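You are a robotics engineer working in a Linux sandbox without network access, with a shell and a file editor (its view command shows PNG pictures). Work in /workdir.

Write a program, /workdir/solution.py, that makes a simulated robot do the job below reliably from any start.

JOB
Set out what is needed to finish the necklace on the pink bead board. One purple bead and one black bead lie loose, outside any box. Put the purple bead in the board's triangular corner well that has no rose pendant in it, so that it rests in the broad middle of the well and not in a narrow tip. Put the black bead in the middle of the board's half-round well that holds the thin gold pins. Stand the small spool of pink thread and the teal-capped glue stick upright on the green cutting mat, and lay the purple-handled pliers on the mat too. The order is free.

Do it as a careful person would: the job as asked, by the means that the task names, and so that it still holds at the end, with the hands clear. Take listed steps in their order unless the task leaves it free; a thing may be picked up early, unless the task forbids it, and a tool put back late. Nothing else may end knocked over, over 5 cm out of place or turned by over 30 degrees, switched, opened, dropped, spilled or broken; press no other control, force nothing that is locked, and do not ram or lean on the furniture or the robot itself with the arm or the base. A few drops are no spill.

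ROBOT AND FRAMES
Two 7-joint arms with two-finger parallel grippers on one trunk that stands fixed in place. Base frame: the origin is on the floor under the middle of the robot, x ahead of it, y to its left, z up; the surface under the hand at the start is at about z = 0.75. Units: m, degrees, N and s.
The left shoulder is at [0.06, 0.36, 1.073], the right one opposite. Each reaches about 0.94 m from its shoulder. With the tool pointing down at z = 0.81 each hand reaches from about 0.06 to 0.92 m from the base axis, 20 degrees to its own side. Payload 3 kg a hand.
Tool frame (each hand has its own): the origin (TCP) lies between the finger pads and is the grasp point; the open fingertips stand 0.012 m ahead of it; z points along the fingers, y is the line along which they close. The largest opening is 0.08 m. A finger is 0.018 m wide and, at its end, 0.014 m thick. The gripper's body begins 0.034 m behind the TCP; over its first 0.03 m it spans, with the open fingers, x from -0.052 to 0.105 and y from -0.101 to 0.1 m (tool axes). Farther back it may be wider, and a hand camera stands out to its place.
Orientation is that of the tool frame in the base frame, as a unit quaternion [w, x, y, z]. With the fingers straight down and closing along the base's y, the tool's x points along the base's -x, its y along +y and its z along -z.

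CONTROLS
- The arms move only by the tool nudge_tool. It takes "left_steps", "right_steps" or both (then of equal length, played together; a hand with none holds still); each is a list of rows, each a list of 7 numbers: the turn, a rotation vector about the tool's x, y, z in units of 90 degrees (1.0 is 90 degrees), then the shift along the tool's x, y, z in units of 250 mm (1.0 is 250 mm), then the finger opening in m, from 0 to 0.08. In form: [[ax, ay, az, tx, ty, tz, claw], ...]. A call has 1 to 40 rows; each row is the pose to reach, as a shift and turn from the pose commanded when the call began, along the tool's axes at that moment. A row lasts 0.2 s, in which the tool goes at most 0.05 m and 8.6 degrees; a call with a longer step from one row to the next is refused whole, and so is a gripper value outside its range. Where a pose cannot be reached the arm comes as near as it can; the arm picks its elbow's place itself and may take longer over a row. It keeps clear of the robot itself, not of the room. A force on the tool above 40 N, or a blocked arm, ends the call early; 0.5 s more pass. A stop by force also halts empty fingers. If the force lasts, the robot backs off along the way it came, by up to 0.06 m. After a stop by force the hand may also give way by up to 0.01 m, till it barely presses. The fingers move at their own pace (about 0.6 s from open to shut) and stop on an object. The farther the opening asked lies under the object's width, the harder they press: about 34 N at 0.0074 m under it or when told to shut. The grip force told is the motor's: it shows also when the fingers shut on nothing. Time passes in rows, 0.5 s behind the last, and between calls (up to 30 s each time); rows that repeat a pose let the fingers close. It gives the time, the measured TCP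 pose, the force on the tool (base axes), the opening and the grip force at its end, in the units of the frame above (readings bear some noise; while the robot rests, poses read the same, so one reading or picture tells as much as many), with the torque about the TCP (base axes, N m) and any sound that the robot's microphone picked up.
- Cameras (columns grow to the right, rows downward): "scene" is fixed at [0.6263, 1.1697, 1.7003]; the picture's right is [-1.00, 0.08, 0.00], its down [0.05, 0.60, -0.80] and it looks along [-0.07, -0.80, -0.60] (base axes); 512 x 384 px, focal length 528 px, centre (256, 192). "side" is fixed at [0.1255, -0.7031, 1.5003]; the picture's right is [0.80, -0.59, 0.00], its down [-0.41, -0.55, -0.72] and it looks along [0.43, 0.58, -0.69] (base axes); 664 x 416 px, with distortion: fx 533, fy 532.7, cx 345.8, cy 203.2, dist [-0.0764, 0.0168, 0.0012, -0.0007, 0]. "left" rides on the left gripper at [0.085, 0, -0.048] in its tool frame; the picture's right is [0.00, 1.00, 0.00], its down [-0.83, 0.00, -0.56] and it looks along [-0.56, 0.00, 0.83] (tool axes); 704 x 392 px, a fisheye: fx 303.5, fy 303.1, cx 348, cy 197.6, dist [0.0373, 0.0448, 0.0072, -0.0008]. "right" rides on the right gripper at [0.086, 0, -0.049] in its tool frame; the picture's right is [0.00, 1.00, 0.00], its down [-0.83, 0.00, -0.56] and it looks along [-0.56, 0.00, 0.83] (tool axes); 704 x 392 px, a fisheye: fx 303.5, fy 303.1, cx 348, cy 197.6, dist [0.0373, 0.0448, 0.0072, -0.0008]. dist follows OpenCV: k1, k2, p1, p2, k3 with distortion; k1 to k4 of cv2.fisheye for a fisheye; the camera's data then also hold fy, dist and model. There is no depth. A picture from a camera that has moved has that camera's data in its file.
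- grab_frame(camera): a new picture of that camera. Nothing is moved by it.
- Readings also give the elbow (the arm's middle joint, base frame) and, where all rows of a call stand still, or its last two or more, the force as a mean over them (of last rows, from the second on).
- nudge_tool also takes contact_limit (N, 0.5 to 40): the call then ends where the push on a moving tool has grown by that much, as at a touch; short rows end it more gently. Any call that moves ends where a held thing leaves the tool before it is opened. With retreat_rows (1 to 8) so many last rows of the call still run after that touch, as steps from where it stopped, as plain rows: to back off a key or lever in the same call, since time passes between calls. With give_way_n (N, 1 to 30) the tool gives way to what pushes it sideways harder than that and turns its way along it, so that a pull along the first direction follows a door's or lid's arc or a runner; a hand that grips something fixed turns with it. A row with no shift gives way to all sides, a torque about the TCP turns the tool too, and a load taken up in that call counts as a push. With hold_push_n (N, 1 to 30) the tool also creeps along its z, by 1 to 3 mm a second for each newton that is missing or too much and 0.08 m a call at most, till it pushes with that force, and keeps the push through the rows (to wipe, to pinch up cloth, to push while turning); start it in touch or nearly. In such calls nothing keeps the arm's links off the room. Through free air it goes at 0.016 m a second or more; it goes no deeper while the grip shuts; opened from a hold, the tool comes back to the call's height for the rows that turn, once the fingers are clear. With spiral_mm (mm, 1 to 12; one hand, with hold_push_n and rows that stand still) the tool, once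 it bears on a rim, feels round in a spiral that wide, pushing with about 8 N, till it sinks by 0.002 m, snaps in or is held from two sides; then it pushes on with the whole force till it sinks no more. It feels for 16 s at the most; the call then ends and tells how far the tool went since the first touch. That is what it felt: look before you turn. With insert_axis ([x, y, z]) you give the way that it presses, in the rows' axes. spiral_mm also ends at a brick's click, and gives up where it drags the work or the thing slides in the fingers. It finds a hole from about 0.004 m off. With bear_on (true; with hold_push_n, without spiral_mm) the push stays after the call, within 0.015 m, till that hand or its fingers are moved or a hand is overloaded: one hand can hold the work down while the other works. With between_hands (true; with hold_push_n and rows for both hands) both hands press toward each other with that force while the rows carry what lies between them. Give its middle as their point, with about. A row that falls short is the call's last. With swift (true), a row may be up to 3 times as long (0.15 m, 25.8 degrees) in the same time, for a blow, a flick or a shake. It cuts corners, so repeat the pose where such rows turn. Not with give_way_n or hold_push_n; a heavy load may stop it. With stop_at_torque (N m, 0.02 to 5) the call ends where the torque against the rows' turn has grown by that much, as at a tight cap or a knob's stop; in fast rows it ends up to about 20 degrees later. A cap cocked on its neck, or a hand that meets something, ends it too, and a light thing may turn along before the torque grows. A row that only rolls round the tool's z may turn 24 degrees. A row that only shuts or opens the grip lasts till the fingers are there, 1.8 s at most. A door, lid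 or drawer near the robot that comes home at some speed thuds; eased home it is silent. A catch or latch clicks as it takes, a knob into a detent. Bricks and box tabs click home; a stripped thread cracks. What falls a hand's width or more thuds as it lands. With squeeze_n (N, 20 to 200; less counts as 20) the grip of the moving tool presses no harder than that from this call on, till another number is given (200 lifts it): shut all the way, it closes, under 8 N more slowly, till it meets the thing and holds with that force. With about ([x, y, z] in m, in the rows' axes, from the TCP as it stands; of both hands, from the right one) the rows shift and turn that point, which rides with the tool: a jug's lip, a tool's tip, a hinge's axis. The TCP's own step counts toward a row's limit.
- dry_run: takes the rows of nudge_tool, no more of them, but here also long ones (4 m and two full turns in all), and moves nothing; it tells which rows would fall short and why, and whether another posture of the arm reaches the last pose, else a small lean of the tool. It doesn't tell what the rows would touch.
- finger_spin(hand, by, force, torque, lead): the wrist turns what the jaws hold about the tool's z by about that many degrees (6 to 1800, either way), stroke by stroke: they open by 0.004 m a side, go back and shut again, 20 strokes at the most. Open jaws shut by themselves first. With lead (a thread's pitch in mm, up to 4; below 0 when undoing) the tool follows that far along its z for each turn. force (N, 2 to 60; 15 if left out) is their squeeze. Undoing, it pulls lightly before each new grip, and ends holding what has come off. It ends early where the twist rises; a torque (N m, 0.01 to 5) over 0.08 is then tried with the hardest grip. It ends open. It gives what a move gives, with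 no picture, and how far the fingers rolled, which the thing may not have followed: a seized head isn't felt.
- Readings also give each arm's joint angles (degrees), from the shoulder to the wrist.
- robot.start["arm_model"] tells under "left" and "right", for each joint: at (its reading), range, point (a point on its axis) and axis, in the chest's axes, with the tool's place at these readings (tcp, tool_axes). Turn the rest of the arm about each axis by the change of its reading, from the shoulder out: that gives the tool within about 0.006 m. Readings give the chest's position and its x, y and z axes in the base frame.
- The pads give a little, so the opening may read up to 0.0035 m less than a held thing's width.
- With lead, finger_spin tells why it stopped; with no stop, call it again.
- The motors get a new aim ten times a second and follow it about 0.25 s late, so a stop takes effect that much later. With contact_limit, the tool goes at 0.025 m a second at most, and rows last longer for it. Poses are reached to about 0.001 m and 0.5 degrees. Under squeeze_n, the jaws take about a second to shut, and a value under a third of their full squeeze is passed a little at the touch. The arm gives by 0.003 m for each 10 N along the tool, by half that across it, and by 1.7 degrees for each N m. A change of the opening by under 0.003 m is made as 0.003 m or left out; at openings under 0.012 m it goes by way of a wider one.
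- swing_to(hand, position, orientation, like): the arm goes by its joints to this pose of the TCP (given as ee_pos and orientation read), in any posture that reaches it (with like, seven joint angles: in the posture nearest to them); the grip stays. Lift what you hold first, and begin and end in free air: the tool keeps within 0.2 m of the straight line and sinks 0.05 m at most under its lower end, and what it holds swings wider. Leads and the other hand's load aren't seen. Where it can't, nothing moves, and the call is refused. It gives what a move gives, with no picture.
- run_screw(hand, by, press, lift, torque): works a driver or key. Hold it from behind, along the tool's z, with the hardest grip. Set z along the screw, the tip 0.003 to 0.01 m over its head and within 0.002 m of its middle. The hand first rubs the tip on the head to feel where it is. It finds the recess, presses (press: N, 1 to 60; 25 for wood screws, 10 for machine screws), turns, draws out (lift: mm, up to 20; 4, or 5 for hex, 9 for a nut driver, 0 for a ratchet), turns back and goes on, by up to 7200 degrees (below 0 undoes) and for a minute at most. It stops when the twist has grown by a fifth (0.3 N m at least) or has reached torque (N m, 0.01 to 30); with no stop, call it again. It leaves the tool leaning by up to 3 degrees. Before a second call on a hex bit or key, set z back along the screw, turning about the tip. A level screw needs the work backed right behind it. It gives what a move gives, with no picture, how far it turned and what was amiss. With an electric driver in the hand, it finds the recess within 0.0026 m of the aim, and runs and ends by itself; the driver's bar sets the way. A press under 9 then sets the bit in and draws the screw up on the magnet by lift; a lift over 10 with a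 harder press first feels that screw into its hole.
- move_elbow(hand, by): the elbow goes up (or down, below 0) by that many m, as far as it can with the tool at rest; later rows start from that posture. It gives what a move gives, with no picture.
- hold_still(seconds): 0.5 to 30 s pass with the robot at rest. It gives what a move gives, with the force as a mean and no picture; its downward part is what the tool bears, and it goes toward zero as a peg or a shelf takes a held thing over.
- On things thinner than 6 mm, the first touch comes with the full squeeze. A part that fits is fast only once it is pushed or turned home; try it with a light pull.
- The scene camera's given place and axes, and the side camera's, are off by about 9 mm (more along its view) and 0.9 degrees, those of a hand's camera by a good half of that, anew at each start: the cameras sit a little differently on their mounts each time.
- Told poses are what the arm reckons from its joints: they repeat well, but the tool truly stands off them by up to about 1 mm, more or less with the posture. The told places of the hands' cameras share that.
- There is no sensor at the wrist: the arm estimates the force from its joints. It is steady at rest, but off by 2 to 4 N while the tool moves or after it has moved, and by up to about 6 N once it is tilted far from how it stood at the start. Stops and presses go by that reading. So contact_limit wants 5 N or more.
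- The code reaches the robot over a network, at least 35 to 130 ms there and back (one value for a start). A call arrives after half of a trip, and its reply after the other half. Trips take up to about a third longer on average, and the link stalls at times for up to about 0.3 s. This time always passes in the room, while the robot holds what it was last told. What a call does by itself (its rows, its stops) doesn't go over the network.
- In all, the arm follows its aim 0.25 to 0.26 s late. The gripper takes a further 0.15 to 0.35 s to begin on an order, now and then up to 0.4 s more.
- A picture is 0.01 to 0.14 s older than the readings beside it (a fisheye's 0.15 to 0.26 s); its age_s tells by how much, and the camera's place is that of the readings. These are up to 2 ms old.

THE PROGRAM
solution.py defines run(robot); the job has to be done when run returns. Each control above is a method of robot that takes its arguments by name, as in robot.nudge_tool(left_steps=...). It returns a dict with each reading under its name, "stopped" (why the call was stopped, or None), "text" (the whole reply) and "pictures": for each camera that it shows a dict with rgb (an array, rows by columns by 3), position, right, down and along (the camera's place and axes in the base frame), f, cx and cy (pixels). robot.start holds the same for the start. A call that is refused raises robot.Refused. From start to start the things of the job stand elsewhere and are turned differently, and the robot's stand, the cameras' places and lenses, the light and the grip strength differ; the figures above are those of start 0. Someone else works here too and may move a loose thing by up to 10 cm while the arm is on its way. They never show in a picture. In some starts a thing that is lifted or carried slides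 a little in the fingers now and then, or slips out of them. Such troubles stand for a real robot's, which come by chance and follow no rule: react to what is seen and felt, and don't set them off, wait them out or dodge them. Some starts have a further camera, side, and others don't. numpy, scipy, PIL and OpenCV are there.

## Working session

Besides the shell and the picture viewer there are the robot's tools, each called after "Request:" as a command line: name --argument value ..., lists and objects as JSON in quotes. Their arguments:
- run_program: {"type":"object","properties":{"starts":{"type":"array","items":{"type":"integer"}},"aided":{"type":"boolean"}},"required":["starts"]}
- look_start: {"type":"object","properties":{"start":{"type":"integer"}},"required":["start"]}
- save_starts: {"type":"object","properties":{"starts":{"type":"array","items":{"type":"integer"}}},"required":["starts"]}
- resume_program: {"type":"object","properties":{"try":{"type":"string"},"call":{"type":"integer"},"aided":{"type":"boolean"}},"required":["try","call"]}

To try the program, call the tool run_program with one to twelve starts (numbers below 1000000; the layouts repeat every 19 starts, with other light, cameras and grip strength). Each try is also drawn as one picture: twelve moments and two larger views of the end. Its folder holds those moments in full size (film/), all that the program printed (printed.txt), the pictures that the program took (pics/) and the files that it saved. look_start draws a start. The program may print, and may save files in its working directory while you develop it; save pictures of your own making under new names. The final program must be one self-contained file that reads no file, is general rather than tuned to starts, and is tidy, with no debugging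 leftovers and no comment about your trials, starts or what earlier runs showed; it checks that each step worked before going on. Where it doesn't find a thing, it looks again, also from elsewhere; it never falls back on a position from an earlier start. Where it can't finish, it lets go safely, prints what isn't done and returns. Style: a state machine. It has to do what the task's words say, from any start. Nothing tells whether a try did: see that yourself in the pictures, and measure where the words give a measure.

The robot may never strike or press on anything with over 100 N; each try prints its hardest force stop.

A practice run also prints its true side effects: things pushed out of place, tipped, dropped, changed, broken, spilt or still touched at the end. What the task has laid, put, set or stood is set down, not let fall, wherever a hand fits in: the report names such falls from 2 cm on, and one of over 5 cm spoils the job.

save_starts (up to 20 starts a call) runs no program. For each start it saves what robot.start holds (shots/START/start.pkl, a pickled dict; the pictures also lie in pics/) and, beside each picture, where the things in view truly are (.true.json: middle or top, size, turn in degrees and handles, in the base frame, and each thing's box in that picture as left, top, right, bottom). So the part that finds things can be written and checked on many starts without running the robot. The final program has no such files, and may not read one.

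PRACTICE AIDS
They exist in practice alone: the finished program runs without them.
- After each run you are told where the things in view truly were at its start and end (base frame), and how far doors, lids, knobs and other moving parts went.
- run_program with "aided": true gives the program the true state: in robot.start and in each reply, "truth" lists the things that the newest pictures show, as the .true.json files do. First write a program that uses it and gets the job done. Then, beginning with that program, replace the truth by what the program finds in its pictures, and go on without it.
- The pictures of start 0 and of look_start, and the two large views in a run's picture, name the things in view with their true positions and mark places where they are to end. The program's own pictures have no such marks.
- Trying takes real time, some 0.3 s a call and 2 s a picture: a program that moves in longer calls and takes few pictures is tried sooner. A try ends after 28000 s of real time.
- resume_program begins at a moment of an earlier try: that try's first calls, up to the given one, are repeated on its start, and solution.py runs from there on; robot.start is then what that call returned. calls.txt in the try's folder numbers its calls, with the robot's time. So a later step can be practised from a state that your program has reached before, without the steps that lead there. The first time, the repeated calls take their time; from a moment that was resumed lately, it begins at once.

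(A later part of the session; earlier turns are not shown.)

```bash
cd /workdir; ls; ls dev dev/src 2>/dev/null; wc -l dev/src/* src/* 2>/dev/null; cat dev/build.py
```

```text
dev
pics
runs
shots
solution.py
src
start0
view
dev:
base0.py
brief.py
build.py
cal0.py
cam0.py
debug_tail.py
lib.py
mont.py
summ.py
t_bench.py
t_cal.py
t_cls.py
t_col.py
t_fallen.py
t_find.py
t_fp.py
t_mem.py
t_plan.py
   28 src/10_head.py
   72 src/20_geom.py
   44 src/25_colour.py
  173 src/30_cam.py
  158 src/40_forms.py
  142 src/50_find.py
  203 src/60_bench.py
  171 src/70_arm.py
  182 src/80_plan.py
  340 src/90_job.py
 1513 total
import glob,sys
s=''.join(open(f).read() for f in sorted(glob.glob('/workdir/src/*.py')))
if 'final' not in sys.argv: s+=open('/workdir/dev/debug_tail.py').read()
compile(s,'solution.py','exec'); open('/workdir/solution.py','w').write(s); print(len(s.splitlines()),'lines')
```

```bash
cd /workdir; cat src/10_head.py src/20_geom.py src/25_colour.py src/30_cam.py src/40_forms.py
```

```text
"""Set out the beads and tools for the necklace.

Everything is found with the hand cameras, which are first calibrated on the cutting mat.
A state machine then takes one thing at a time: find, plan, grasp, carry, set down, check.
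Units are metres, degrees and newtons, in the robot's base frame.
"""
import itertools
from dataclasses import dataclass, field
from enum import Enum, auto

import cv2
import numpy as np
from scipy import ndimage, optimize
from scipy.spatial.distance import cdist
from scipy.spatial.transform import Rotation

cv2.setNumThreads(1)

# Heights of the surfaces.
TABLE = 0.750
MAT = TABLE + 0.003
WELL_FLOOR = MAT + 0.002
BOARD = MAT + 0.013
CLUTTER = TABLE + 0.04          # allowed for whatever else stands about

OPEN = 0.08                     # of the fingers
WORK_AREA = ((0.1, -0.85), (1.15, 0.85))


# ---------------------------------------------------------------- geometry

def wrap(angle, period=360.0):
    return (angle + period / 2) % period - period / 2


def heading(vector):
    return float(np.degrees(np.arctan2(vector[1], vector[0])))


def turn2(angle):
    c, s = np.cos(np.radians(angle)), np.sin(np.radians(angle))
    return np.array([[c, -s], [s, c]])


def at_height(xy, z):
    xy = np.asarray(xy, float)[..., :2]
    return np.concatenate([xy, np.broadcast_to(z, xy.shape[:-1])[..., None]], -1)


def distance(a, b):
    """Distance in the plane of the table."""
    return float(np.linalg.norm(np.asarray(a)[:2] - np.asarray(b)[:2]))


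def ring(radius, count):
    angles = np.arange(count) * 2 * np.pi / count
    return radius * np.stack([np.cos(angles), np.sin(angles)], -1)


def disc(radius, step):
    line = np.arange(-(radius // step), radius // step + 1) * step
    points = np.stack(np.meshgrid(line, line), -1).reshape(-1, 2)
    return points[np.linalg.norm(points, axis=1) <= radius]


def block(step, *ranges):
    """Points that fill a box given by one (low, high) pair for each axis."""
    lines = [np.linspace(a, b, int(np.ceil((b - a) / step)) + 1) for a, b in ranges]
    return np.stack(np.meshgrid(*lines, indexing="ij"), -1).reshape(-1, len(ranges))


def blur(image, sigma):
    return cv2.GaussianBlur(np.asarray(image, np.float32), (0, 0), sigma)


def ramp(value, low, high):
    """A soft threshold: 0 at low, 1 at high."""
    return np.clip((value - low) / (high - low), 0, 1)


class Grid:
    """A top-down raster; rows run along x and columns along y."""

    def __init__(self, low, high, cell):
        self.low, self.cell = np.asarray(low, float)[:2], cell
        self.shape = tuple(np.round((np.asarray(high)[:2] - self.low) / cell).astype(int) + 1)
        self.points = self.place(np.moveaxis(np.indices(self.shape), 0, -1))

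    @classmethod
    def around(cls, middle, radius, cell):
        middle = np.asarray(middle)[:2]
        return cls(middle - radius, middle + radius, cell)

    def place(self, index):
        return self.low + np.asarray(index) * self.cell

    def index(self, points):
        index = np.round((np.asarray(points)[..., :2] - self.low) / self.cell).astype(int)
        return tuple(np.clip(index[..., axis], 0, self.shape[axis] - 1) for axis in (0, 1))


# ---------------------------------------------------------------- colours

WOOD_TINT = (0.21, -0.30)       # log(red / green) and log(blue / green) of the table
MOUNT_SPREAD = np.array([0.005, 0.005, 0.01, 0.01, 0.01, 0.01])


def colour_layers(rgb, seen):
    """Brightness, tints and soft colour classes (as bytes) of a colour-balanced picture."""
    def tints(sigma):
        soft = blur(rgb, sigma) + 4.0
        return np.log(soft[..., 0] / soft[..., 1]), np.log(soft[..., 2] / soft[..., 1]), soft.mean(2)

    def morph(image, operation, size):
        return cv2.morphologyEx(image, operation, np.ones((size, size), np.uint8))

    red, blue, level = tints(0.7)
    calm_red, calm_blue, calm_level = tints(1.2)
    unshaded = ramp(calm_level / morph(calm_level, cv2.MORPH_CLOSE, 21), 0.62, 0.72)
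    wood = (ramp(calm_red, 0.07, 0.11) * ramp(calm_red, 0.36, 0.31) * unshaded * ramp(calm_level, 40, 65)
            * ramp(calm_blue + 0.5 * calm_red, -0.06, -0.10) * ramp(calm_blue, -0.56, -0.48))
    mat = (ramp(calm_red, -0.06, -0.11) * ramp(calm_red, -0.62, -0.52)
           * ramp(calm_blue, 0.04, -0.01) * ramp(calm_blue, -0.36, -0.28))
    pink = ramp(red, 0.16, 0.26) * ramp(blue, -0.14, -0.07) * ramp(blue - 0.4 * red, 0.06, 0.0)
    white = (ramp(red, -0.11, -0.04) * ramp(red, 0.22, 0.15) * ramp(blue, -0.21, -0.13)
             * ramp(blue, 0.16, 0.10) * ramp(level, 70, 100))
    wood, mat = morph(wood, cv2.MORPH_OPEN, 5), morph(mat, cv2.MORPH_OPEN, 5)
    classes = {
        "seen": 1,
        "wood": wood,
        "mat": mat,
        "bare": morph(wood + mat, cv2.MORPH_CLOSE, 5),
        "pink": pink,
        "white": white,
        "board": np.maximum(pink, white * ramp(level, 170, 210)),
        "thread": pink * ramp(red, 0.30, 0.45),
        "teal": ramp(red, -0.36, -0.60) * ramp(blue, -0.14, -0.05) * ramp(blue, 0.30, 0.20),
        "cool": ramp(red, 0.05, -0.25),
        "purple": ramp(blue - 0.3 * red, -0.05, 0.12) * ramp(red, -0.05, 0.08),
        "shade": ramp(level / morph(level, cv2.MORPH_CLOSE, 31), 0.85, 0.60),
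    }
    layers = {name: (255 * np.minimum(value, 1) * seen).astype(np.uint8) for name, value in classes.items()}
    return dict(layers, level=level, red=red, blue=blue)


# ---------------------------------------------------------------- hand cameras

class Camera:
    """What has been learnt about one hand camera: its mounting error and its colour cast."""

    def __init__(self):
        self.error = np.zeros(6)
        self.gain = np.ones(3, np.float32)

    def balance(self, views):
        """Set the colour gains so that the wood of the table gets its nominal tint."""
        rgb = np.concatenate([v.rgb[20:270:4, 120:-120:4].reshape(-1, 3) for v in views]) + 1.0
        red, blue = np.log(rgb[:, 0] / rgb[:, 1]), np.log(rgb[:, 2] / rgb[:, 1])
        wood = (red > 0.03) & (blue < -0.12) & (rgb[:, 1] > 70) & (rgb[:, 0] < 245)
        if wood.sum() > 500:
            self.gain = np.exp([WOOD_TINT[0] - np.median(red[wood]), 0,
                                WOOD_TINT[1] - np.median(blue[wood])]).astype(np.float32)
        for view in views:
            view.forget()

    def calibrate(self, views):
        """Fit the mounting error so that rays to the same marks meet; tell whether they do."""
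        marks = [view.marks() for view in views]
        origins = np.array([view.told_origin for view in views])
        axes = np.array([view.told_axes for view in views])

        def sight(error, index, rays):
            rays = rays @ Rotation.from_rotvec(error[3:]).as_matrix().T
            rays = np.einsum("...ij,...j->...i", axes[index], rays)
            origin = origins[index] + axes[index] @ error[:3]
            slope = rays[:, :2] / rays[:, 2:]
            return origin[..., :2] + slope * (TABLE - origin[..., 2:]), slope

        def pair_up(error, gate):
            places = [sight(error, i, mark[0])[0] for i, mark in enumerate(marks)]
            found = []
            for i, j in itertools.combinations(range(len(views)), 2):
                if min(len(places[i]), len(places[j])) < 2:
                    continue
                unlike = cdist(marks[i][1], marks[j][1])
                apart = cdist(places[i], places[j])
                unlike[apart > gate] = 1e4
                best = unlike.argmin(1)
                first, second = np.partition(unlike, 1, axis=1)[:, :2].T
                mutual = unlike.argmin(0)[best] == np.arange(len(best))
                keep = np.flatnonzero(mutual & (first < 230) & (first < 0.7 * second))
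                found.append((np.full(len(keep), i), marks[i][0][keep], np.full(len(keep), j),
                              marks[j][0][best[keep]], marks[i][2][keep]))
            return [np.concatenate(column) for column in zip(*found)]

        def misses(error, i, rays_i, j, rays_j, heights):
            (a, slope_a), (b, slope_b) = sight(error, i, rays_i), sight(error, j, rays_j)
            gap, slope = a - b, slope_a - slope_b
            height = -(gap * slope).sum(1) / np.maximum((slope * slope).sum(1), 1e-6)
            height = np.clip(height, heights[:, 0] - TABLE, heights[:, 1] - TABLE)
            return gap + slope * height[:, None]

        def fit(error, pairs, scales):
            def residuals(e):
                return np.r_[misses(e, *pairs).ravel(), 0.001 * e / MOUNT_SPREAD]
            for scale in scales:
                result = optimize.least_squares(residuals, error, loss="cauchy", f_scale=scale,
                                                x_scale=MOUNT_SPREAD)
                error = result.x
            return result

        pairs = pair_up(np.zeros(6), 0.04)
        if not pairs or len(pairs[0]) < 30:
            return False
        trials = [fit(np.array([0, 0, along, 0, 0, 0]), pairs, (0.003, 0.001))
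                  for along in (-0.012, 0.0, 0.012)]
        error = min(trials, key=lambda trial: trial.cost).x
        pairs = pair_up(error, 0.012)
        self.error = fit(error, pairs, (0.001,)).x
        agreeing = np.linalg.norm(misses(self.error, *pairs), axis=1) < 0.0015
        return agreeing.sum() >= 80 and agreeing.mean() > 0.5


class View:
    """One fisheye picture with its corrected pose and its colour classes."""

    def __init__(self, picture, camera):
        self.rgb, self.camera = np.asarray(picture["rgb"]), camera
        self.told_origin = np.asarray(picture["position"], float)
        self.told_axes = np.array([picture[k] for k in ("right", "down", "along")], float).T
        self.focal = np.array([picture["f"], picture.get("fy", picture["f"])])
        self.centre = np.array([picture["cx"], picture["cy"]])
        self.lens = np.r_[np.asarray(picture.get("dist", np.zeros(4)))[:4][::-1], 1.0]
        self.layers = {}

    def forget(self):
        """Drop the colour classes; they are worked out again when needed."""
        self.layers = {}

    @property
    def origin(self):
        return self.told_origin + self.told_axes @ self.camera.error[:3]

    @property
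    def axes(self):
        return self.told_axes @ Rotation.from_rotvec(self.camera.error[3:]).as_matrix()

    def pixels(self, points):
        local = (np.asarray(points) - self.origin) @ self.axes
        off_axis = np.maximum(np.hypot(local[..., 0], local[..., 1]), 1e-9)
        angle = np.minimum(np.arctan2(off_axis, local[..., 2]), 1.5)
        stretch = angle * np.polyval(self.lens, angle * angle) / off_axis
        return local[..., :2] * stretch[..., None] * self.focal + self.centre

    def rays(self, pixels):
        """Unit rays through pixels, in the camera's own axes."""
        flat = (np.asarray(pixels, float) - self.centre) / self.focal
        bent = np.maximum(np.linalg.norm(flat, axis=-1, keepdims=True), 1e-9)
        angle = bent
        for _ in range(30):
            angle = (angle + bent / np.polyval(self.lens, angle * angle)) / 2
        return np.concatenate([flat / bent * np.sin(angle), np.cos(angle)], -1)

    def ground(self, pixels, z):
        rays = self.rays(pixels) @ self.axes.T
        return self.origin + rays * (z - self.origin[2]) / np.minimum(rays[..., 2:], -0.05)

    def sample(self, name, points):
        """A layer's values where the points appear; 0 outside the picture."""
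        return self.read(name, self.pixels(points))

    def read(self, name, pixels):
        flat = pixels.astype(np.float32).reshape(-1, 2)
        padded = np.resize(flat, (len(flat) // 512 + 1, 512, 2))
        layer = self.layer(name)
        values = cv2.remap(layer, padded, None, cv2.INTER_LINEAR).ravel()[:len(flat)]
        return values.reshape(pixels.shape[:-1]) / np.float32(255 if layer.dtype == np.uint8 else 1)

    def shows(self, points, slant=55):
        return (self.sample("seen", points) > 0.9) & (self.slant(points) < slant)

    def slant(self, points):
        """How far from the vertical the camera looks at the points."""
        offset = np.asarray(points) - self.origin
        return np.degrees(np.arctan2(np.hypot(offset[..., 0], offset[..., 1]), -offset[..., 2]))

    def layer(self, name):
        if not self.layers:
            self.layers = colour_layers(self.rgb * self.camera.gain, self.unobstructed())
        return self.layers[name]

    def unobstructed(self):
        """The part of the picture that lies within the lens and is not hidden by the open hand."""
        rows, columns = np.indices(self.rgb.shape[:2])
        across = np.abs(columns - self.centre[0]) / self.focal[0]
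        down = (rows - self.centre[1]) / self.focal[1]
        fingers = (down > 0.21) & (across > 0.24)
        return (np.hypot(across, down) < 1.12) & (down < 0.52) & ~fingers

    def marks(self):
        """Distinct marks near the table: their rays, descriptors and possible heights."""
        grid = Grid.around(self.origin, 0.36, 0.001)
        points = at_height(grid.points, MAT)
        grey = cv2.createCLAHE(2.0, (6, 6)).apply(
            np.clip(self.sample("level", points), 0, 255).astype(np.uint8))
        usable = ndimage.binary_erosion(self.shows(points), iterations=6)
        sift = cv2.SIFT_create(2000, contrastThreshold=0.015)
        keys, descriptors = sift.detectAndCompute(grey, usable.astype(np.uint8))
        if not keys:
            return np.zeros((0, 3)), np.zeros((0, 128)), np.zeros((0, 2))
        places = at_height(grid.place([key.pt[::-1] for key in keys]), MAT)
        heights = np.tile([TABLE, TABLE + 0.03], (len(keys), 1))
        for name, z in (("wood", TABLE), ("mat", MAT)):
            heights[blur(self.sample(name, points), 5)[grid.index(places)] > 0.9] = z
        self.forget()
        return self.rays(self.pixels(places)), descriptors, heights


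# ---------------------------------------------------------------- shapes of the things

@dataclass(eq=False)
class Form:
    """One way in which a thing rests. Points are in its own frame, from the surface up."""
    key: tuple                  # colour class, height and size of the patch that gives it away
    body: np.ndarray            # points on its surface
    grip: tuple                 # TCP along its x, and above the surface
    openings: tuple             # of the fingers on the way down, the better one first
    width: tuple                # least and most that the fingers read when they hold it
    squeeze: float = 20
    pattern: tuple = ()         # (colour class, weight, points) as seen from above
    side: tuple = ()            # likewise, as seen by the camera of the hand that holds it
    round: bool = True
    fallen_lean: float = None   # for a fallen thing: the hand's lean that stands it up

    @property
    def height(self):
        return self.body[:, 2].max()


def upright_body(radius, height):
    return np.concatenate([at_height(np.r_[ring(radius, 16), ring(radius / 2, 6)], z)
                           for z in np.linspace(0, height, int(height / 0.008) + 2)])


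def lying_body(radius, length):
    return upright_body(radius, length)[:, ::-1] + [-length / 2, 0, radius]


def far_rim(radius, z):
    """The half of a circle away from the camera; a round pattern's x points at the camera."""
    points = ring(radius, 32)
    return at_height(points[points[:, 0] < 0.1 * radius], z)


def near_arcs(radius, *heights):
    """Parts of circles that face the camera."""
    points = ring(radius, 32)
    return np.concatenate([at_height(points[points[:, 0] > 0.75 * radius], z) for z in heights])


def flanks(span, half_y, z):
    """Two lines along x, on either side of the axis."""
    return np.concatenate([block(0.004, span, (y, y), (z, z)) for y in (-half_y, half_y)])


def outline(half_x, half_y, step):
    points = block(step, (-half_x, half_x), (-half_y, half_y))
    return points[np.isclose(np.abs(points), [half_x, half_y]).any(1)]


def pliers_form(spread):
    """The pliers with their handles spread by an angle; x runs from the handles to the jaws."""
    def both_halves(points, z=0.008):
        opened = (points - PLIERS_PIVOT) @ turn2(-spread / 2).T + PLIERS_PIVOT
        return at_height(np.r_[opened, opened * [1, -1]], z)

    def handle(*offsets):
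        x = np.linspace(-0.046, 0.046, 12)
        y = np.interp(x, (-0.01, 0.02, 0.05), (0.0207, 0.019, 0.0155))
        return np.concatenate([np.c_[x, y + offset] for offset in offsets])

    jaw = block(0.005, (0.055, 0.122), (-0.012, 0.012))
    half = np.r_[handle(-0.007, 0.007), handle(0) - [0.005, 0], jaw]
    grip = 0.038 + 0.0004 * spread
    span = 0.05 + 0.00068 * spread
    return Form(
        key=("purple", 0.008, 0.03), round=False, squeeze=40,
        body=np.concatenate([both_halves(half, z) for z in (0, 0.008, 0.017)]),
        grip=(grip, 0.0145), openings=tuple(min(span + play, OPEN) for play in (0.022, 0.014)),
        width=(0.030, span + 0.008),
        pattern=(("purple", 0.85, both_halves(handle(-0.004, 0.004))),
                 ("purple", -0.7, both_halves(handle(-0.0105, 0.0105))),
                 ("purple", -0.3, both_halves(block(0.112, (-0.055, 0.057), (0.016, 0.02)))),
                 ("shade", 0.15, both_halves(block(0.005, (0.07, 0.11), (-0.005, 0))))))


BEAD_RADIUS = 0.004
PLIERS_PIVOT = np.array([0.084, 0])

BEAD = Form(key=(None, BEAD_RADIUS, 0.004), body=upright_body(BEAD_RADIUS, 2 * BEAD_RADIUS),
            grip=(0, 0.012), openings=(0.022, 0.015), width=(0.004, 0.0092))
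GLUE_UPRIGHT = Form(
    key=("teal", 0.097, 0.012), body=upright_body(0.0125, 0.097),
    grip=(0, 0.068), openings=(0.06, 0.04), width=(0.020, 0.028),
    pattern=(("teal", 0.5, at_height(disc(0.009, 0.003), 0.097)),
             ("teal", 0.5, at_height(ring(0.011, 24), 0.097)),
             ("teal", -1, far_rim(0.0145, 0.097))),
    side=(("cool", 0.6, near_arcs(0.0125, 0.0645, 0.0675)),
          ("cool", -0.6, near_arcs(0.0125, 0.053, 0.057, 0.061)),
          ("cool", 0.4, near_arcs(0.0125, 0.0195, 0.021)),
          ("cool", -0.4, near_arcs(0.0125, 0.004, 0.010, 0.0165, 0.024, 0.028))))
GLUE_FALLEN = Form(
    key=("teal", 0.0125, 0.012), body=lying_body(0.0125, 0.097), round=False, fallen_lean=-80,
    grip=(0.018, 0.016), openings=(0.05, 0.038), width=(0.020, 0.028), squeeze=30,
    pattern=(("teal", 0.7, block(0.003, (0.017, 0.047), (-0.005, 0.005), (0.024, 0.024))),
             ("teal", -0.4, block(0.003, (0.009, 0.013), (-0.005, 0.005), (0.024, 0.024))),
             ("teal", -0.8, flanks((0.018, 0.046), 0.0145, 0.0125)),
             ("white", 0.3, block(0.005, (-0.045, 0.012), (-0.007, 0.007), (0.022, 0.022))),
             ("white", -0.3, flanks((-0.045, 0.012), 0.0155, 0.0125))))
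SPOOL_UPRIGHT = Form(
    key=("white", 0.043, 0.014), body=upright_body(0.014, 0.043),
    grip=(0, 0.026), openings=(0.056, 0.04), width=(0.012, 0.030),
    pattern=(("white", 0.7, at_height(np.r_[ring(0.007, 12), ring(0.0123, 24)], 0.043)),
             ("white", -0.7, far_rim(0.016, 0.043)),
             ("white", -0.3, at_height(disc(0.0016, 0.001), 0.043)),
             ("thread", 0.3, block(0.003, (0.009, 0.009), (-0.005, 0.005), (0.008, 0.014)))))
SPOOL_FALLEN = Form(
    key=("thread", 0.014, 0.012), body=lying_body(0.014, 0.043), round=False, fallen_lean=-68,
    grip=(0.003, 0.017), openings=(0.05, 0.038), width=(0.012, 0.030),
    pattern=(("thread", 0.8, at_height(block(0.004, (-0.012, 0.012), (-0.008, 0.008)), 0.018)),
             ("thread", -1, at_height(outline(0.024, 0.015, 0.004), 0.014)),
             ("white", 0.2, at_height(list(itertools.product((-0.02, 0.02), (-0.008, 0, 0.008))),
                                      0.02))))
PLIERS = tuple(pliers_form(spread) for spread in range(0, 41, 5))


@dataclass(eq=False)
class Sighting:
    """Where a thing rests: a point of the surface under it, and its turn."""
    form: Form
    place: np.ndarray
    yaw: float = 0.0
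    score: float = 0.0

    def world(self, points):
        points = np.asarray(points, float)
        return self.place + np.concatenate([points[..., :2] @ turn2(self.yaw).T, points[..., 2:]], -1)

    @property
    def body(self):
        return self.world(self.form.body)

    @property
    def grip(self):
        return self.world([self.form.grip[0], 0, self.form.grip[1]])

    def agrees(self, other, slack=1.0):
        """Whether two sightings show a thing resting the same way in the same place."""
        reach = slack * (0.004 if self.form.round else 0.007)
        return (self.form.key == other.form.key and distance(self.grip, other.grip) < reach
                and abs(wrap(self.yaw - other.yaw, 180)) < 6 * slack)


@dataclass(eq=False)
class Thing:
    name: str
    forms: tuple
    colour: str = None          # of a bead
    well: str = None            # where a bead belongs
    seen: Sighting = None
    done: bool = False
    tries: int = 0
    dropped: bool = False
    missed: list = field(default_factory=list)      # poses at which a grasp has failed
```

```bash
cd /workdir; cat src/50_find.py src/60_bench.py
```

```text
# ---------------------------------------------------------------- finding things

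def peaks(view, name, z, size, limit=12):
    """Places at height z where a patch of a colour class and of about that size shows."""
    sigma = max(0.5 * size * view.focal[0] / max(view.origin[2] - z, 0.05), 0.6)
    soft = blur(view.layer(name), sigma) / 255
    window = np.ones((2 * int(2 * sigma) + 3,) * 2, np.uint8)
    rows, columns = np.nonzero((soft == cv2.dilate(soft, window)) & (soft > 0.12))
    order = np.argsort(-soft[rows, columns])
    places = view.ground(np.c_[columns, rows][order], z)
    chosen = []
    for place in places[view.shows(places)]:
        if len(chosen) < limit and all(distance(place, other) > 1.5 * size for other in chosen):
            chosen.append(place)
    return chosen


def pattern_scores(view, pattern, poses, surface):
    """How well a pattern fits at each pose (x, y, yaw): 1 at best, 0 or less if not at all."""
    cos, sin = np.cos(np.radians(poses[:, 2:])), np.sin(np.radians(poses[:, 2:]))
    total = 0
    for name, weight, points in pattern:
        x = poses[:, :1] + cos * points[:, 0] - sin * points[:, 1]
        y = poses[:, 1:2] + sin * points[:, 0] + cos * points[:, 1]
        pixels = view.pixels(at_height(np.stack([x, y], -1), surface + points[:, 2]))
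        seen = view.read("seen", pixels).sum(1)
        total += weight * view.read(name, pixels).sum(1) / np.maximum(seen, 0.7 * len(points))
    return total


def climb(score, pose, stages):
    """Search ever finer grids round a pose; a stage is (reach, step, turn, turn step)."""
    best = 0.0
    for reach, step, turn, turn_step in stages:
        turns = np.arange(-turn, turn + 1e-9, turn_step)
        poses = pose + np.concatenate([at_height(disc(reach, step), t) for t in turns])
        scores = np.concatenate([score(poses[i:i + 2000]) for i in range(0, len(poses), 2000)])
        best, pose = scores.max(), poses[scores.argmax()]
        near = (scores > best - 0.004) & (np.abs(poses[:, 2] - pose[2]) <= 2 * turn_step)
        pose = poses[near].mean(0)
        if best < 0.25:
            break
    return pose, float(best)


def match_pattern(view, form, seed, surface):
    def score(poses):
        return pattern_scores(view, form.pattern, poses, surface)

    if form.round:
        start = np.r_[seed[:2], heading(view.origin - seed)]
        stages = ((0.02, 0.002, 0, 1), (0.003, 0.0005, 0, 1))
    else:
        start = np.r_[seed[:2], 0]
        stages = ((0.044, 0.004, 180, 10), (0.006, 0.002, 10, 2.5), (0.002, 0.0005, 3, 1))
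    pose, best = climb(score, start, stages)
    return Sighting(form, at_height(pose, surface), 0.0 if form.round else wrap(pose[2]), best)


def match_bead(view, colour, seed, surface):
    """Centre a ball's outline near the seed, and rate its colour, size and roundness."""
    z = surface + BEAD_RADIUS
    ray = at_height(seed, z) - view.origin
    across = np.cross(ray, [1, 0, 0])
    plane = np.array([across, np.cross(ray, across)])
    plane /= np.linalg.norm(plane, axis=1, keepdims=True)

    def tones(poses, offsets):
        pixels = view.pixels(at_height(poses, z)[:, None] + offsets @ plane)
        red, blue = view.read("red", pixels), view.read("blue", pixels)
        return np.log(view.read("level", pixels) + 4), red, blue - 0.3 * red

    def contrast(inner, outer):
        darker, bluer = outer[0] - inner[0], inner[2] - outer[2]
        return darker if colour == "black" else 2 * bluer + 0.3 * darker

    def edge(poses):
        steps = contrast(tones(poses, ring(0.003, 20)), tones(poses, ring(0.005, 20)))
        return 0.3 + np.clip(steps, -0.2, 0.7).mean(1)

    pose, _ = climb(edge, at_height(seed, 0), ((0.004, 0.001, 0, 1), (0.001, 0.00025, 0, 1)))
    inside = [np.median(tone) for tone in tones(pose[None], disc(0.003, 0.00075))]
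    around = tones(pose[None], ring(0.0062, 20))
    if colour == "black":
        shape = ramp(contrast(inside, around), 0.12, 0.50).mean()
        reddest = 0.6 if surface > MAT else 0.35        # it mirrors what it lies on
        tint = (ramp(inside[2], 0.06, -0.02) * ramp(inside[1], -0.26, -0.16)
                * ramp(inside[1], reddest + 0.1, reddest))
    else:
        shape = ramp(contrast(inside, around), 0.10, 0.45).mean()
        tint = ramp(inside[2], -0.12, 0.02) * ramp(inside[1], -0.02, 0.08)
    whole = view.shows(at_height(pose[:2] + ring(0.007, 8), z)).all()
    pixels = view.pixels(at_height(pose[:2] + np.r_[ring(0.011, 16), ring(0.016, 16)], surface))
    grounds = ("board",) if surface > MAT else ("wood", "mat")
    loose = ramp(sum(view.read(name, pixels).mean() for name in grounds), 0.25, 0.6)
    return Sighting(BEAD, at_height(pose, surface), 0.0, float(shape * tint * whole * loose))


def match_forms(view, forms, seed, surface):
    """The form that fits best near a seed, out of several that look alike."""
    found = []
    for form in forms:
        found.append(match_pattern(view, form, seed, surface))
        if not 0.25 < found[-1].score < 0.88:
            break
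    return max(found, key=lambda sighting: sighting.score)


def sightings(thing, view, bench, near=None, radius=None):
    """Every place in one view where the thing may be, optionally only near a point."""
    found = []
    for (name, height, size), forms in itertools.groupby(thing.forms, lambda form: form.key):
        forms = list(forms)
        name = name or ("shade" if thing.colour == "black" else thing.colour)
        for seed in peaks(view, name, TABLE + height, size, 150 if thing.colour else 8):
            if near is not None and distance(seed, near) > radius + 4 * size:
                continue
            surface = bench.surface(seed)
            if seed[0] < bench.edge:
                continue
            if thing.colour:
                seed = view.ground(view.pixels(seed), surface + height)
                found.append(match_bead(view, thing.colour, seed, surface))
            elif surface <= MAT:
                found.append(match_forms(view, forms, seed, surface))
    return [s for s in found if s.score > 0.4 and (near is None or distance(s.place, near) < radius)]


def best_sighting(thing, views, bench, near=None, radius=None, allowed=lambda sighting: True):
    """The sighting that the views agree on best, or None."""
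    lists = [[s for s in sightings(thing, view, bench, near, radius) if allowed(s)] for view in views]
    best, best_support = None, 0.3
    for sighting in itertools.chain(*lists):
        key = sighting.world([0, 0, sighting.form.key[1]])
        votes = [max((other.score for other in found if sighting.agrees(other, 1.5)), default=0.0)
                 for view, found in zip(views, lists) if view.shows(key)]
        support = sum(votes) / (len(votes) + 0.5) + 0.1 * sighting.score
        confirmed = np.count_nonzero(votes) >= min(len(votes), 2)
        if confirmed and sighting.score > 0.55 and support > best_support:
            best, best_support = sighting, support
    return best

# ---------------------------------------------------------------- the mat and the board

# In the board's own frame: x runs from the arch of its grooves to their open end.
BOARD_HALF = np.array([0.161, 0.1195])
CORNER_WELL = np.array([-0.122, 0.085])         # broad middle; mirrored in y for the other one
PENDANT = np.array([-0.135, 0.074])             # likewise mirrored
PIN_WELL = np.array([-0.053, 0.0])
ARCH_CENTRE, NECKLACE_RADIUS, PIN_WELL_RADIUS = np.array([-0.031, 0.0]), 0.092, 0.048


@dataclass
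class Plate:
    """A flat rectangle: the mat or the board."""
    middle: np.ndarray
    yaw: float
    half: np.ndarray

    def local(self, points):
        return (np.asarray(points)[..., :2] - self.middle) @ turn2(self.yaw)

    def world(self, points):
        return self.middle + np.asarray(points) @ turn2(self.yaw).T

    def depth(self, points):
        """How far inside the outline points lie."""
        return (self.half - np.abs(self.local(points))).min(-1)


def fuse(views, name, points, slant=55):
    """A layer's mean at points over the views that show them."""
    total = count = 0
    for view in views:
        shown = view.shows(points, slant)
        total, count = total + view.sample(name, points) * shown, count + shown
    return total / np.maximum(count, 1)


def largest_plate(views, name, z):
    grid = Grid(*WORK_AREA, 0.003)
    mask = ndimage.binary_opening(fuse(views, name, at_height(grid.points, z)) > 0.4, iterations=2)
    labels, count = ndimage.label(ndimage.binary_closing(mask, iterations=2))
    if not count:
        return None
    cells = np.argwhere(labels == np.bincount(labels[labels > 0]).argmax())
    middle, size, angle = cv2.minAreaRect(cells.astype(np.float32))
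    if size[0] < size[1]:
        size, angle = size[::-1], angle + 90
    return Plate(grid.place(middle), wrap(angle, 180), (np.array(size) + 1) * grid.cell / 2)


def find_mat(views):
    """The mat, its outline fitted to where green meets wood."""
    guess = largest_plate(views, "mat", MAT)
    if not guess or guess.half.min() < 0.08:
        return None
    grid = Grid.around(guess.middle, guess.half.max() + 0.02, 0.0015)
    green, wood = (ndimage.binary_dilation(fuse(views, name, at_height(grid.points, MAT), 45) > 0.5,
                                           iterations=3) for name in ("mat", "wood"))
    border = grid.points[green & wood & (np.abs(guess.depth(grid.points)) < 0.01)]
    start = np.r_[guess.middle, guess.yaw, guess.half]
    fit = optimize.least_squares(
        lambda p: np.r_[Plate(p[:2], p[2], p[3:]).depth(border), (p - start) * [1, 1, 0.01, 1, 1]],
        start, loss="soft_l1", f_scale=0.002).x
    return Plate(fit[:2], fit[2], fit[3:] + 0.001)


def find_table_edge(views, mat):
    """The x of the table's near edge: the sharpest step in brightness in front of the mat."""
    grid = Grid((0.15, -0.45), (mat.middle[0] - mat.half.min() - 0.05, 0.45), 0.003)
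    level = np.median(fuse(views, "level", at_height(grid.points, TABLE)), axis=1)
    steps = (level[3:] - level[:-3]) * (level[:-3] > 0)
    return grid.place([steps.argmax() + 1.5, 0])[0]


def fit_board(views, guess, reach):
    """Fit the board's outline near a guess; None where the views don't bear it out."""
    inner, outer = outline(*(BOARD_HALF - 0.002), 0.008), outline(*(BOARD_HALF + 0.002), 0.008)
    grid = Grid.around(guess.middle, 0.21 + reach, 0.001)
    points = at_height(grid.points, WELL_FLOOR)
    known = np.any([view.shows(points, 50) for view in views], axis=0)
    image = blur((fuse(views, "board", points, 50) - 0.5) * known, 0.8)

    def score(poses):
        turns = np.array([turn2(yaw) for yaw in poses[:, 2]])
        inside, outside = (image[grid.index(poses[:, None, :2] + np.einsum("nij,kj->nki", turns, p))]
                           for p in (inner, outer))
        return (inside.mean(1) - outside.mean(1)) / shown

    shown = known[grid.index(guess.world(inner))].mean()
    if shown < 0.3:
        return None
    pose, best = climb(score, np.r_[guess.middle, guess.yaw],
                       ((reach, 0.002, 4, 1), (0.003, 0.0005, 1, 0.25)))
    return Plate(pose[:2], pose[2], BOARD_HALF) if best > 0.55 else None


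def find_board(views):
    """The board, with its arch told from its open end by the necklace that lies in it."""
    guess = largest_plate(views, "board", WELL_FLOOR)
    board = guess and fit_board(views, Plate(guess.middle, guess.yaw, BOARD_HALF), 0.02)
    if not board:
        return None
    arch = ring(1, 80)
    arch = arch[arch[:, 0] < -0.3]

    def necklace(end):
        inner, middle, outer = (fuse(views, "pink", at_height(board.world(
            (ARCH_CENTRE + arch * (NECKLACE_RADIUS + offset)) * end), BOARD))
            for offset in (-0.008, 0, 0.008))
        return (np.minimum(inner, outer) - middle).mean()

    board.yaw = wrap(board.yaw + 180 * (necklace(-1) > necklace(1)))
    return board


def pendant_side(views, board):
    """The sign of the pendant's y on the board, or 0 if the views leave it open.

    The pendant roughens the smooth rim that it overlaps and is warmer in tint than a well.
    """
    rim = block(0.002, (-0.1465, -0.1415), (0.058, 0.094))
    floor = CORNER_WELL + [-0.004, -0.006] + disc(0.008, 0.001)
    votes = []
    for view in views:
        rims, floors = (at_height(board.world([points, points * [1, -1]]), z)
                        for points, z in ((rim, BOARD), (floor, BOARD + 0.006)))
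        if view.shows(rims, 45).all():
            left, right = view.sample("level", rims).std(1) / 7 - view.sample("blue", floors).mean(1) / 0.04
            votes.append(left - right)
    return int(np.sign(np.median(votes))) if votes and abs(np.median(votes)) > 0.4 else 0


class Relief:
    """A map of how high everything on the table reaches."""

    def __init__(self, grid, heights):
        self.grid, self.widened = grid, {0: heights.astype(np.float32)}

    def rise(self, points, margin):
        """How far each set of points has to be raised to clear all that is within the margin."""
        cells = round(margin / self.grid.cell)
        if cells not in self.widened:
            kernel = cv2.getStructuringElement(cv2.MORPH_ELLIPSE, (2 * cells + 1,) * 2)
            self.widened[cells] = cv2.dilate(self.widened[0], kernel)
        return (self.widened[cells][self.grid.index(points)] - points[..., 2]).max(-1)


class Bench:
    """The table's edge, the mat, the board, and which parts of table and mat are bare."""

    def __init__(self, edge, mat, board, pendant):
        self.edge, self.mat, self.board, self.pendant = edge, mat, board, pendant
        self.grid = Grid(*WORK_AREA, 0.002)
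        self.bare = self.grid.points[..., 0] < edge + 0.01

    def well(self, name):
        """The middle of a well's floor."""
        middle = PIN_WELL if name == "pins" else CORNER_WELL * [1, -self.pendant]
        return at_height(self.board.world(middle), WELL_FLOOR)

    def in_pin_well(self, points):
        offset = self.board.local(points) - ARCH_CENTRE
        return (np.linalg.norm(offset, axis=-1) < PIN_WELL_RADIUS) & (offset[..., 0] < 0)

    def surface(self, point):
        """The height on which a small thing rests at a point."""
        if self.in_pin_well(point) or distance(point, self.well("corner")) < 0.02:
            return WELL_FLOOR
        return BOARD if self.board.depth(point) > 0 else MAT if self.mat.depth(point) > 0 else TABLE

    def footprint(self, sighting, margin=0.0):
        """The cells that a thing covers."""
        points = (sighting.body[:, None, :2] + ring(margin, 8)).reshape(-1, 2)
        hull = cv2.convexHull(np.column_stack(self.grid.index(points)[::-1]).astype(np.int32))
        return cv2.fillConvexPoly(np.zeros(self.grid.shape, np.uint8), hull, 1) > 0

    def chart(self, views, sightings):
        """Note where the views show bare wood or mat, or one of the things."""
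        points = at_height(self.grid.points, TABLE + 0.002)
        for view in views:
            self.bare |= view.shows(points) & (view.sample("bare", points) > 0.5)
        for sighting in sightings:
            self.bare |= self.footprint(sighting, 0.007)

    def relief(self, sightings):
        """The heights of the surfaces, of the clutter on them, and of the given things."""
        points = self.grid.points
        heights = np.where(self.mat.depth(points) > 0, MAT, TABLE)
        clutter = ndimage.binary_opening(~self.bare)
        heights[clutter] = np.where(self.board.depth(points[clutter]) > -0.012, BOARD, CLUTTER)

        local = self.board.local(points)
        from_arch = np.hypot(np.minimum(local[..., 0] - ARCH_CENTRE[0], 0), local[..., 1])
        on_board = self.board.depth(points) > 0
        heights[on_board] = BOARD
        heights[on_board & (from_arch < NECKLACE_RADIUS + 0.005)] = BOARD + BEAD_RADIUS
        heights[np.linalg.norm(local - PENDANT * [1, self.pendant], axis=-1) < 0.026] = BOARD + 0.007
        heights[self.in_pin_well(points)] = WELL_FLOOR + 0.0015

        for sighting in sightings:
            heights = np.maximum(heights, self.footprint(sighting) * sighting.body[:, 2].max())
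        return Relief(self.grid, heights)
```

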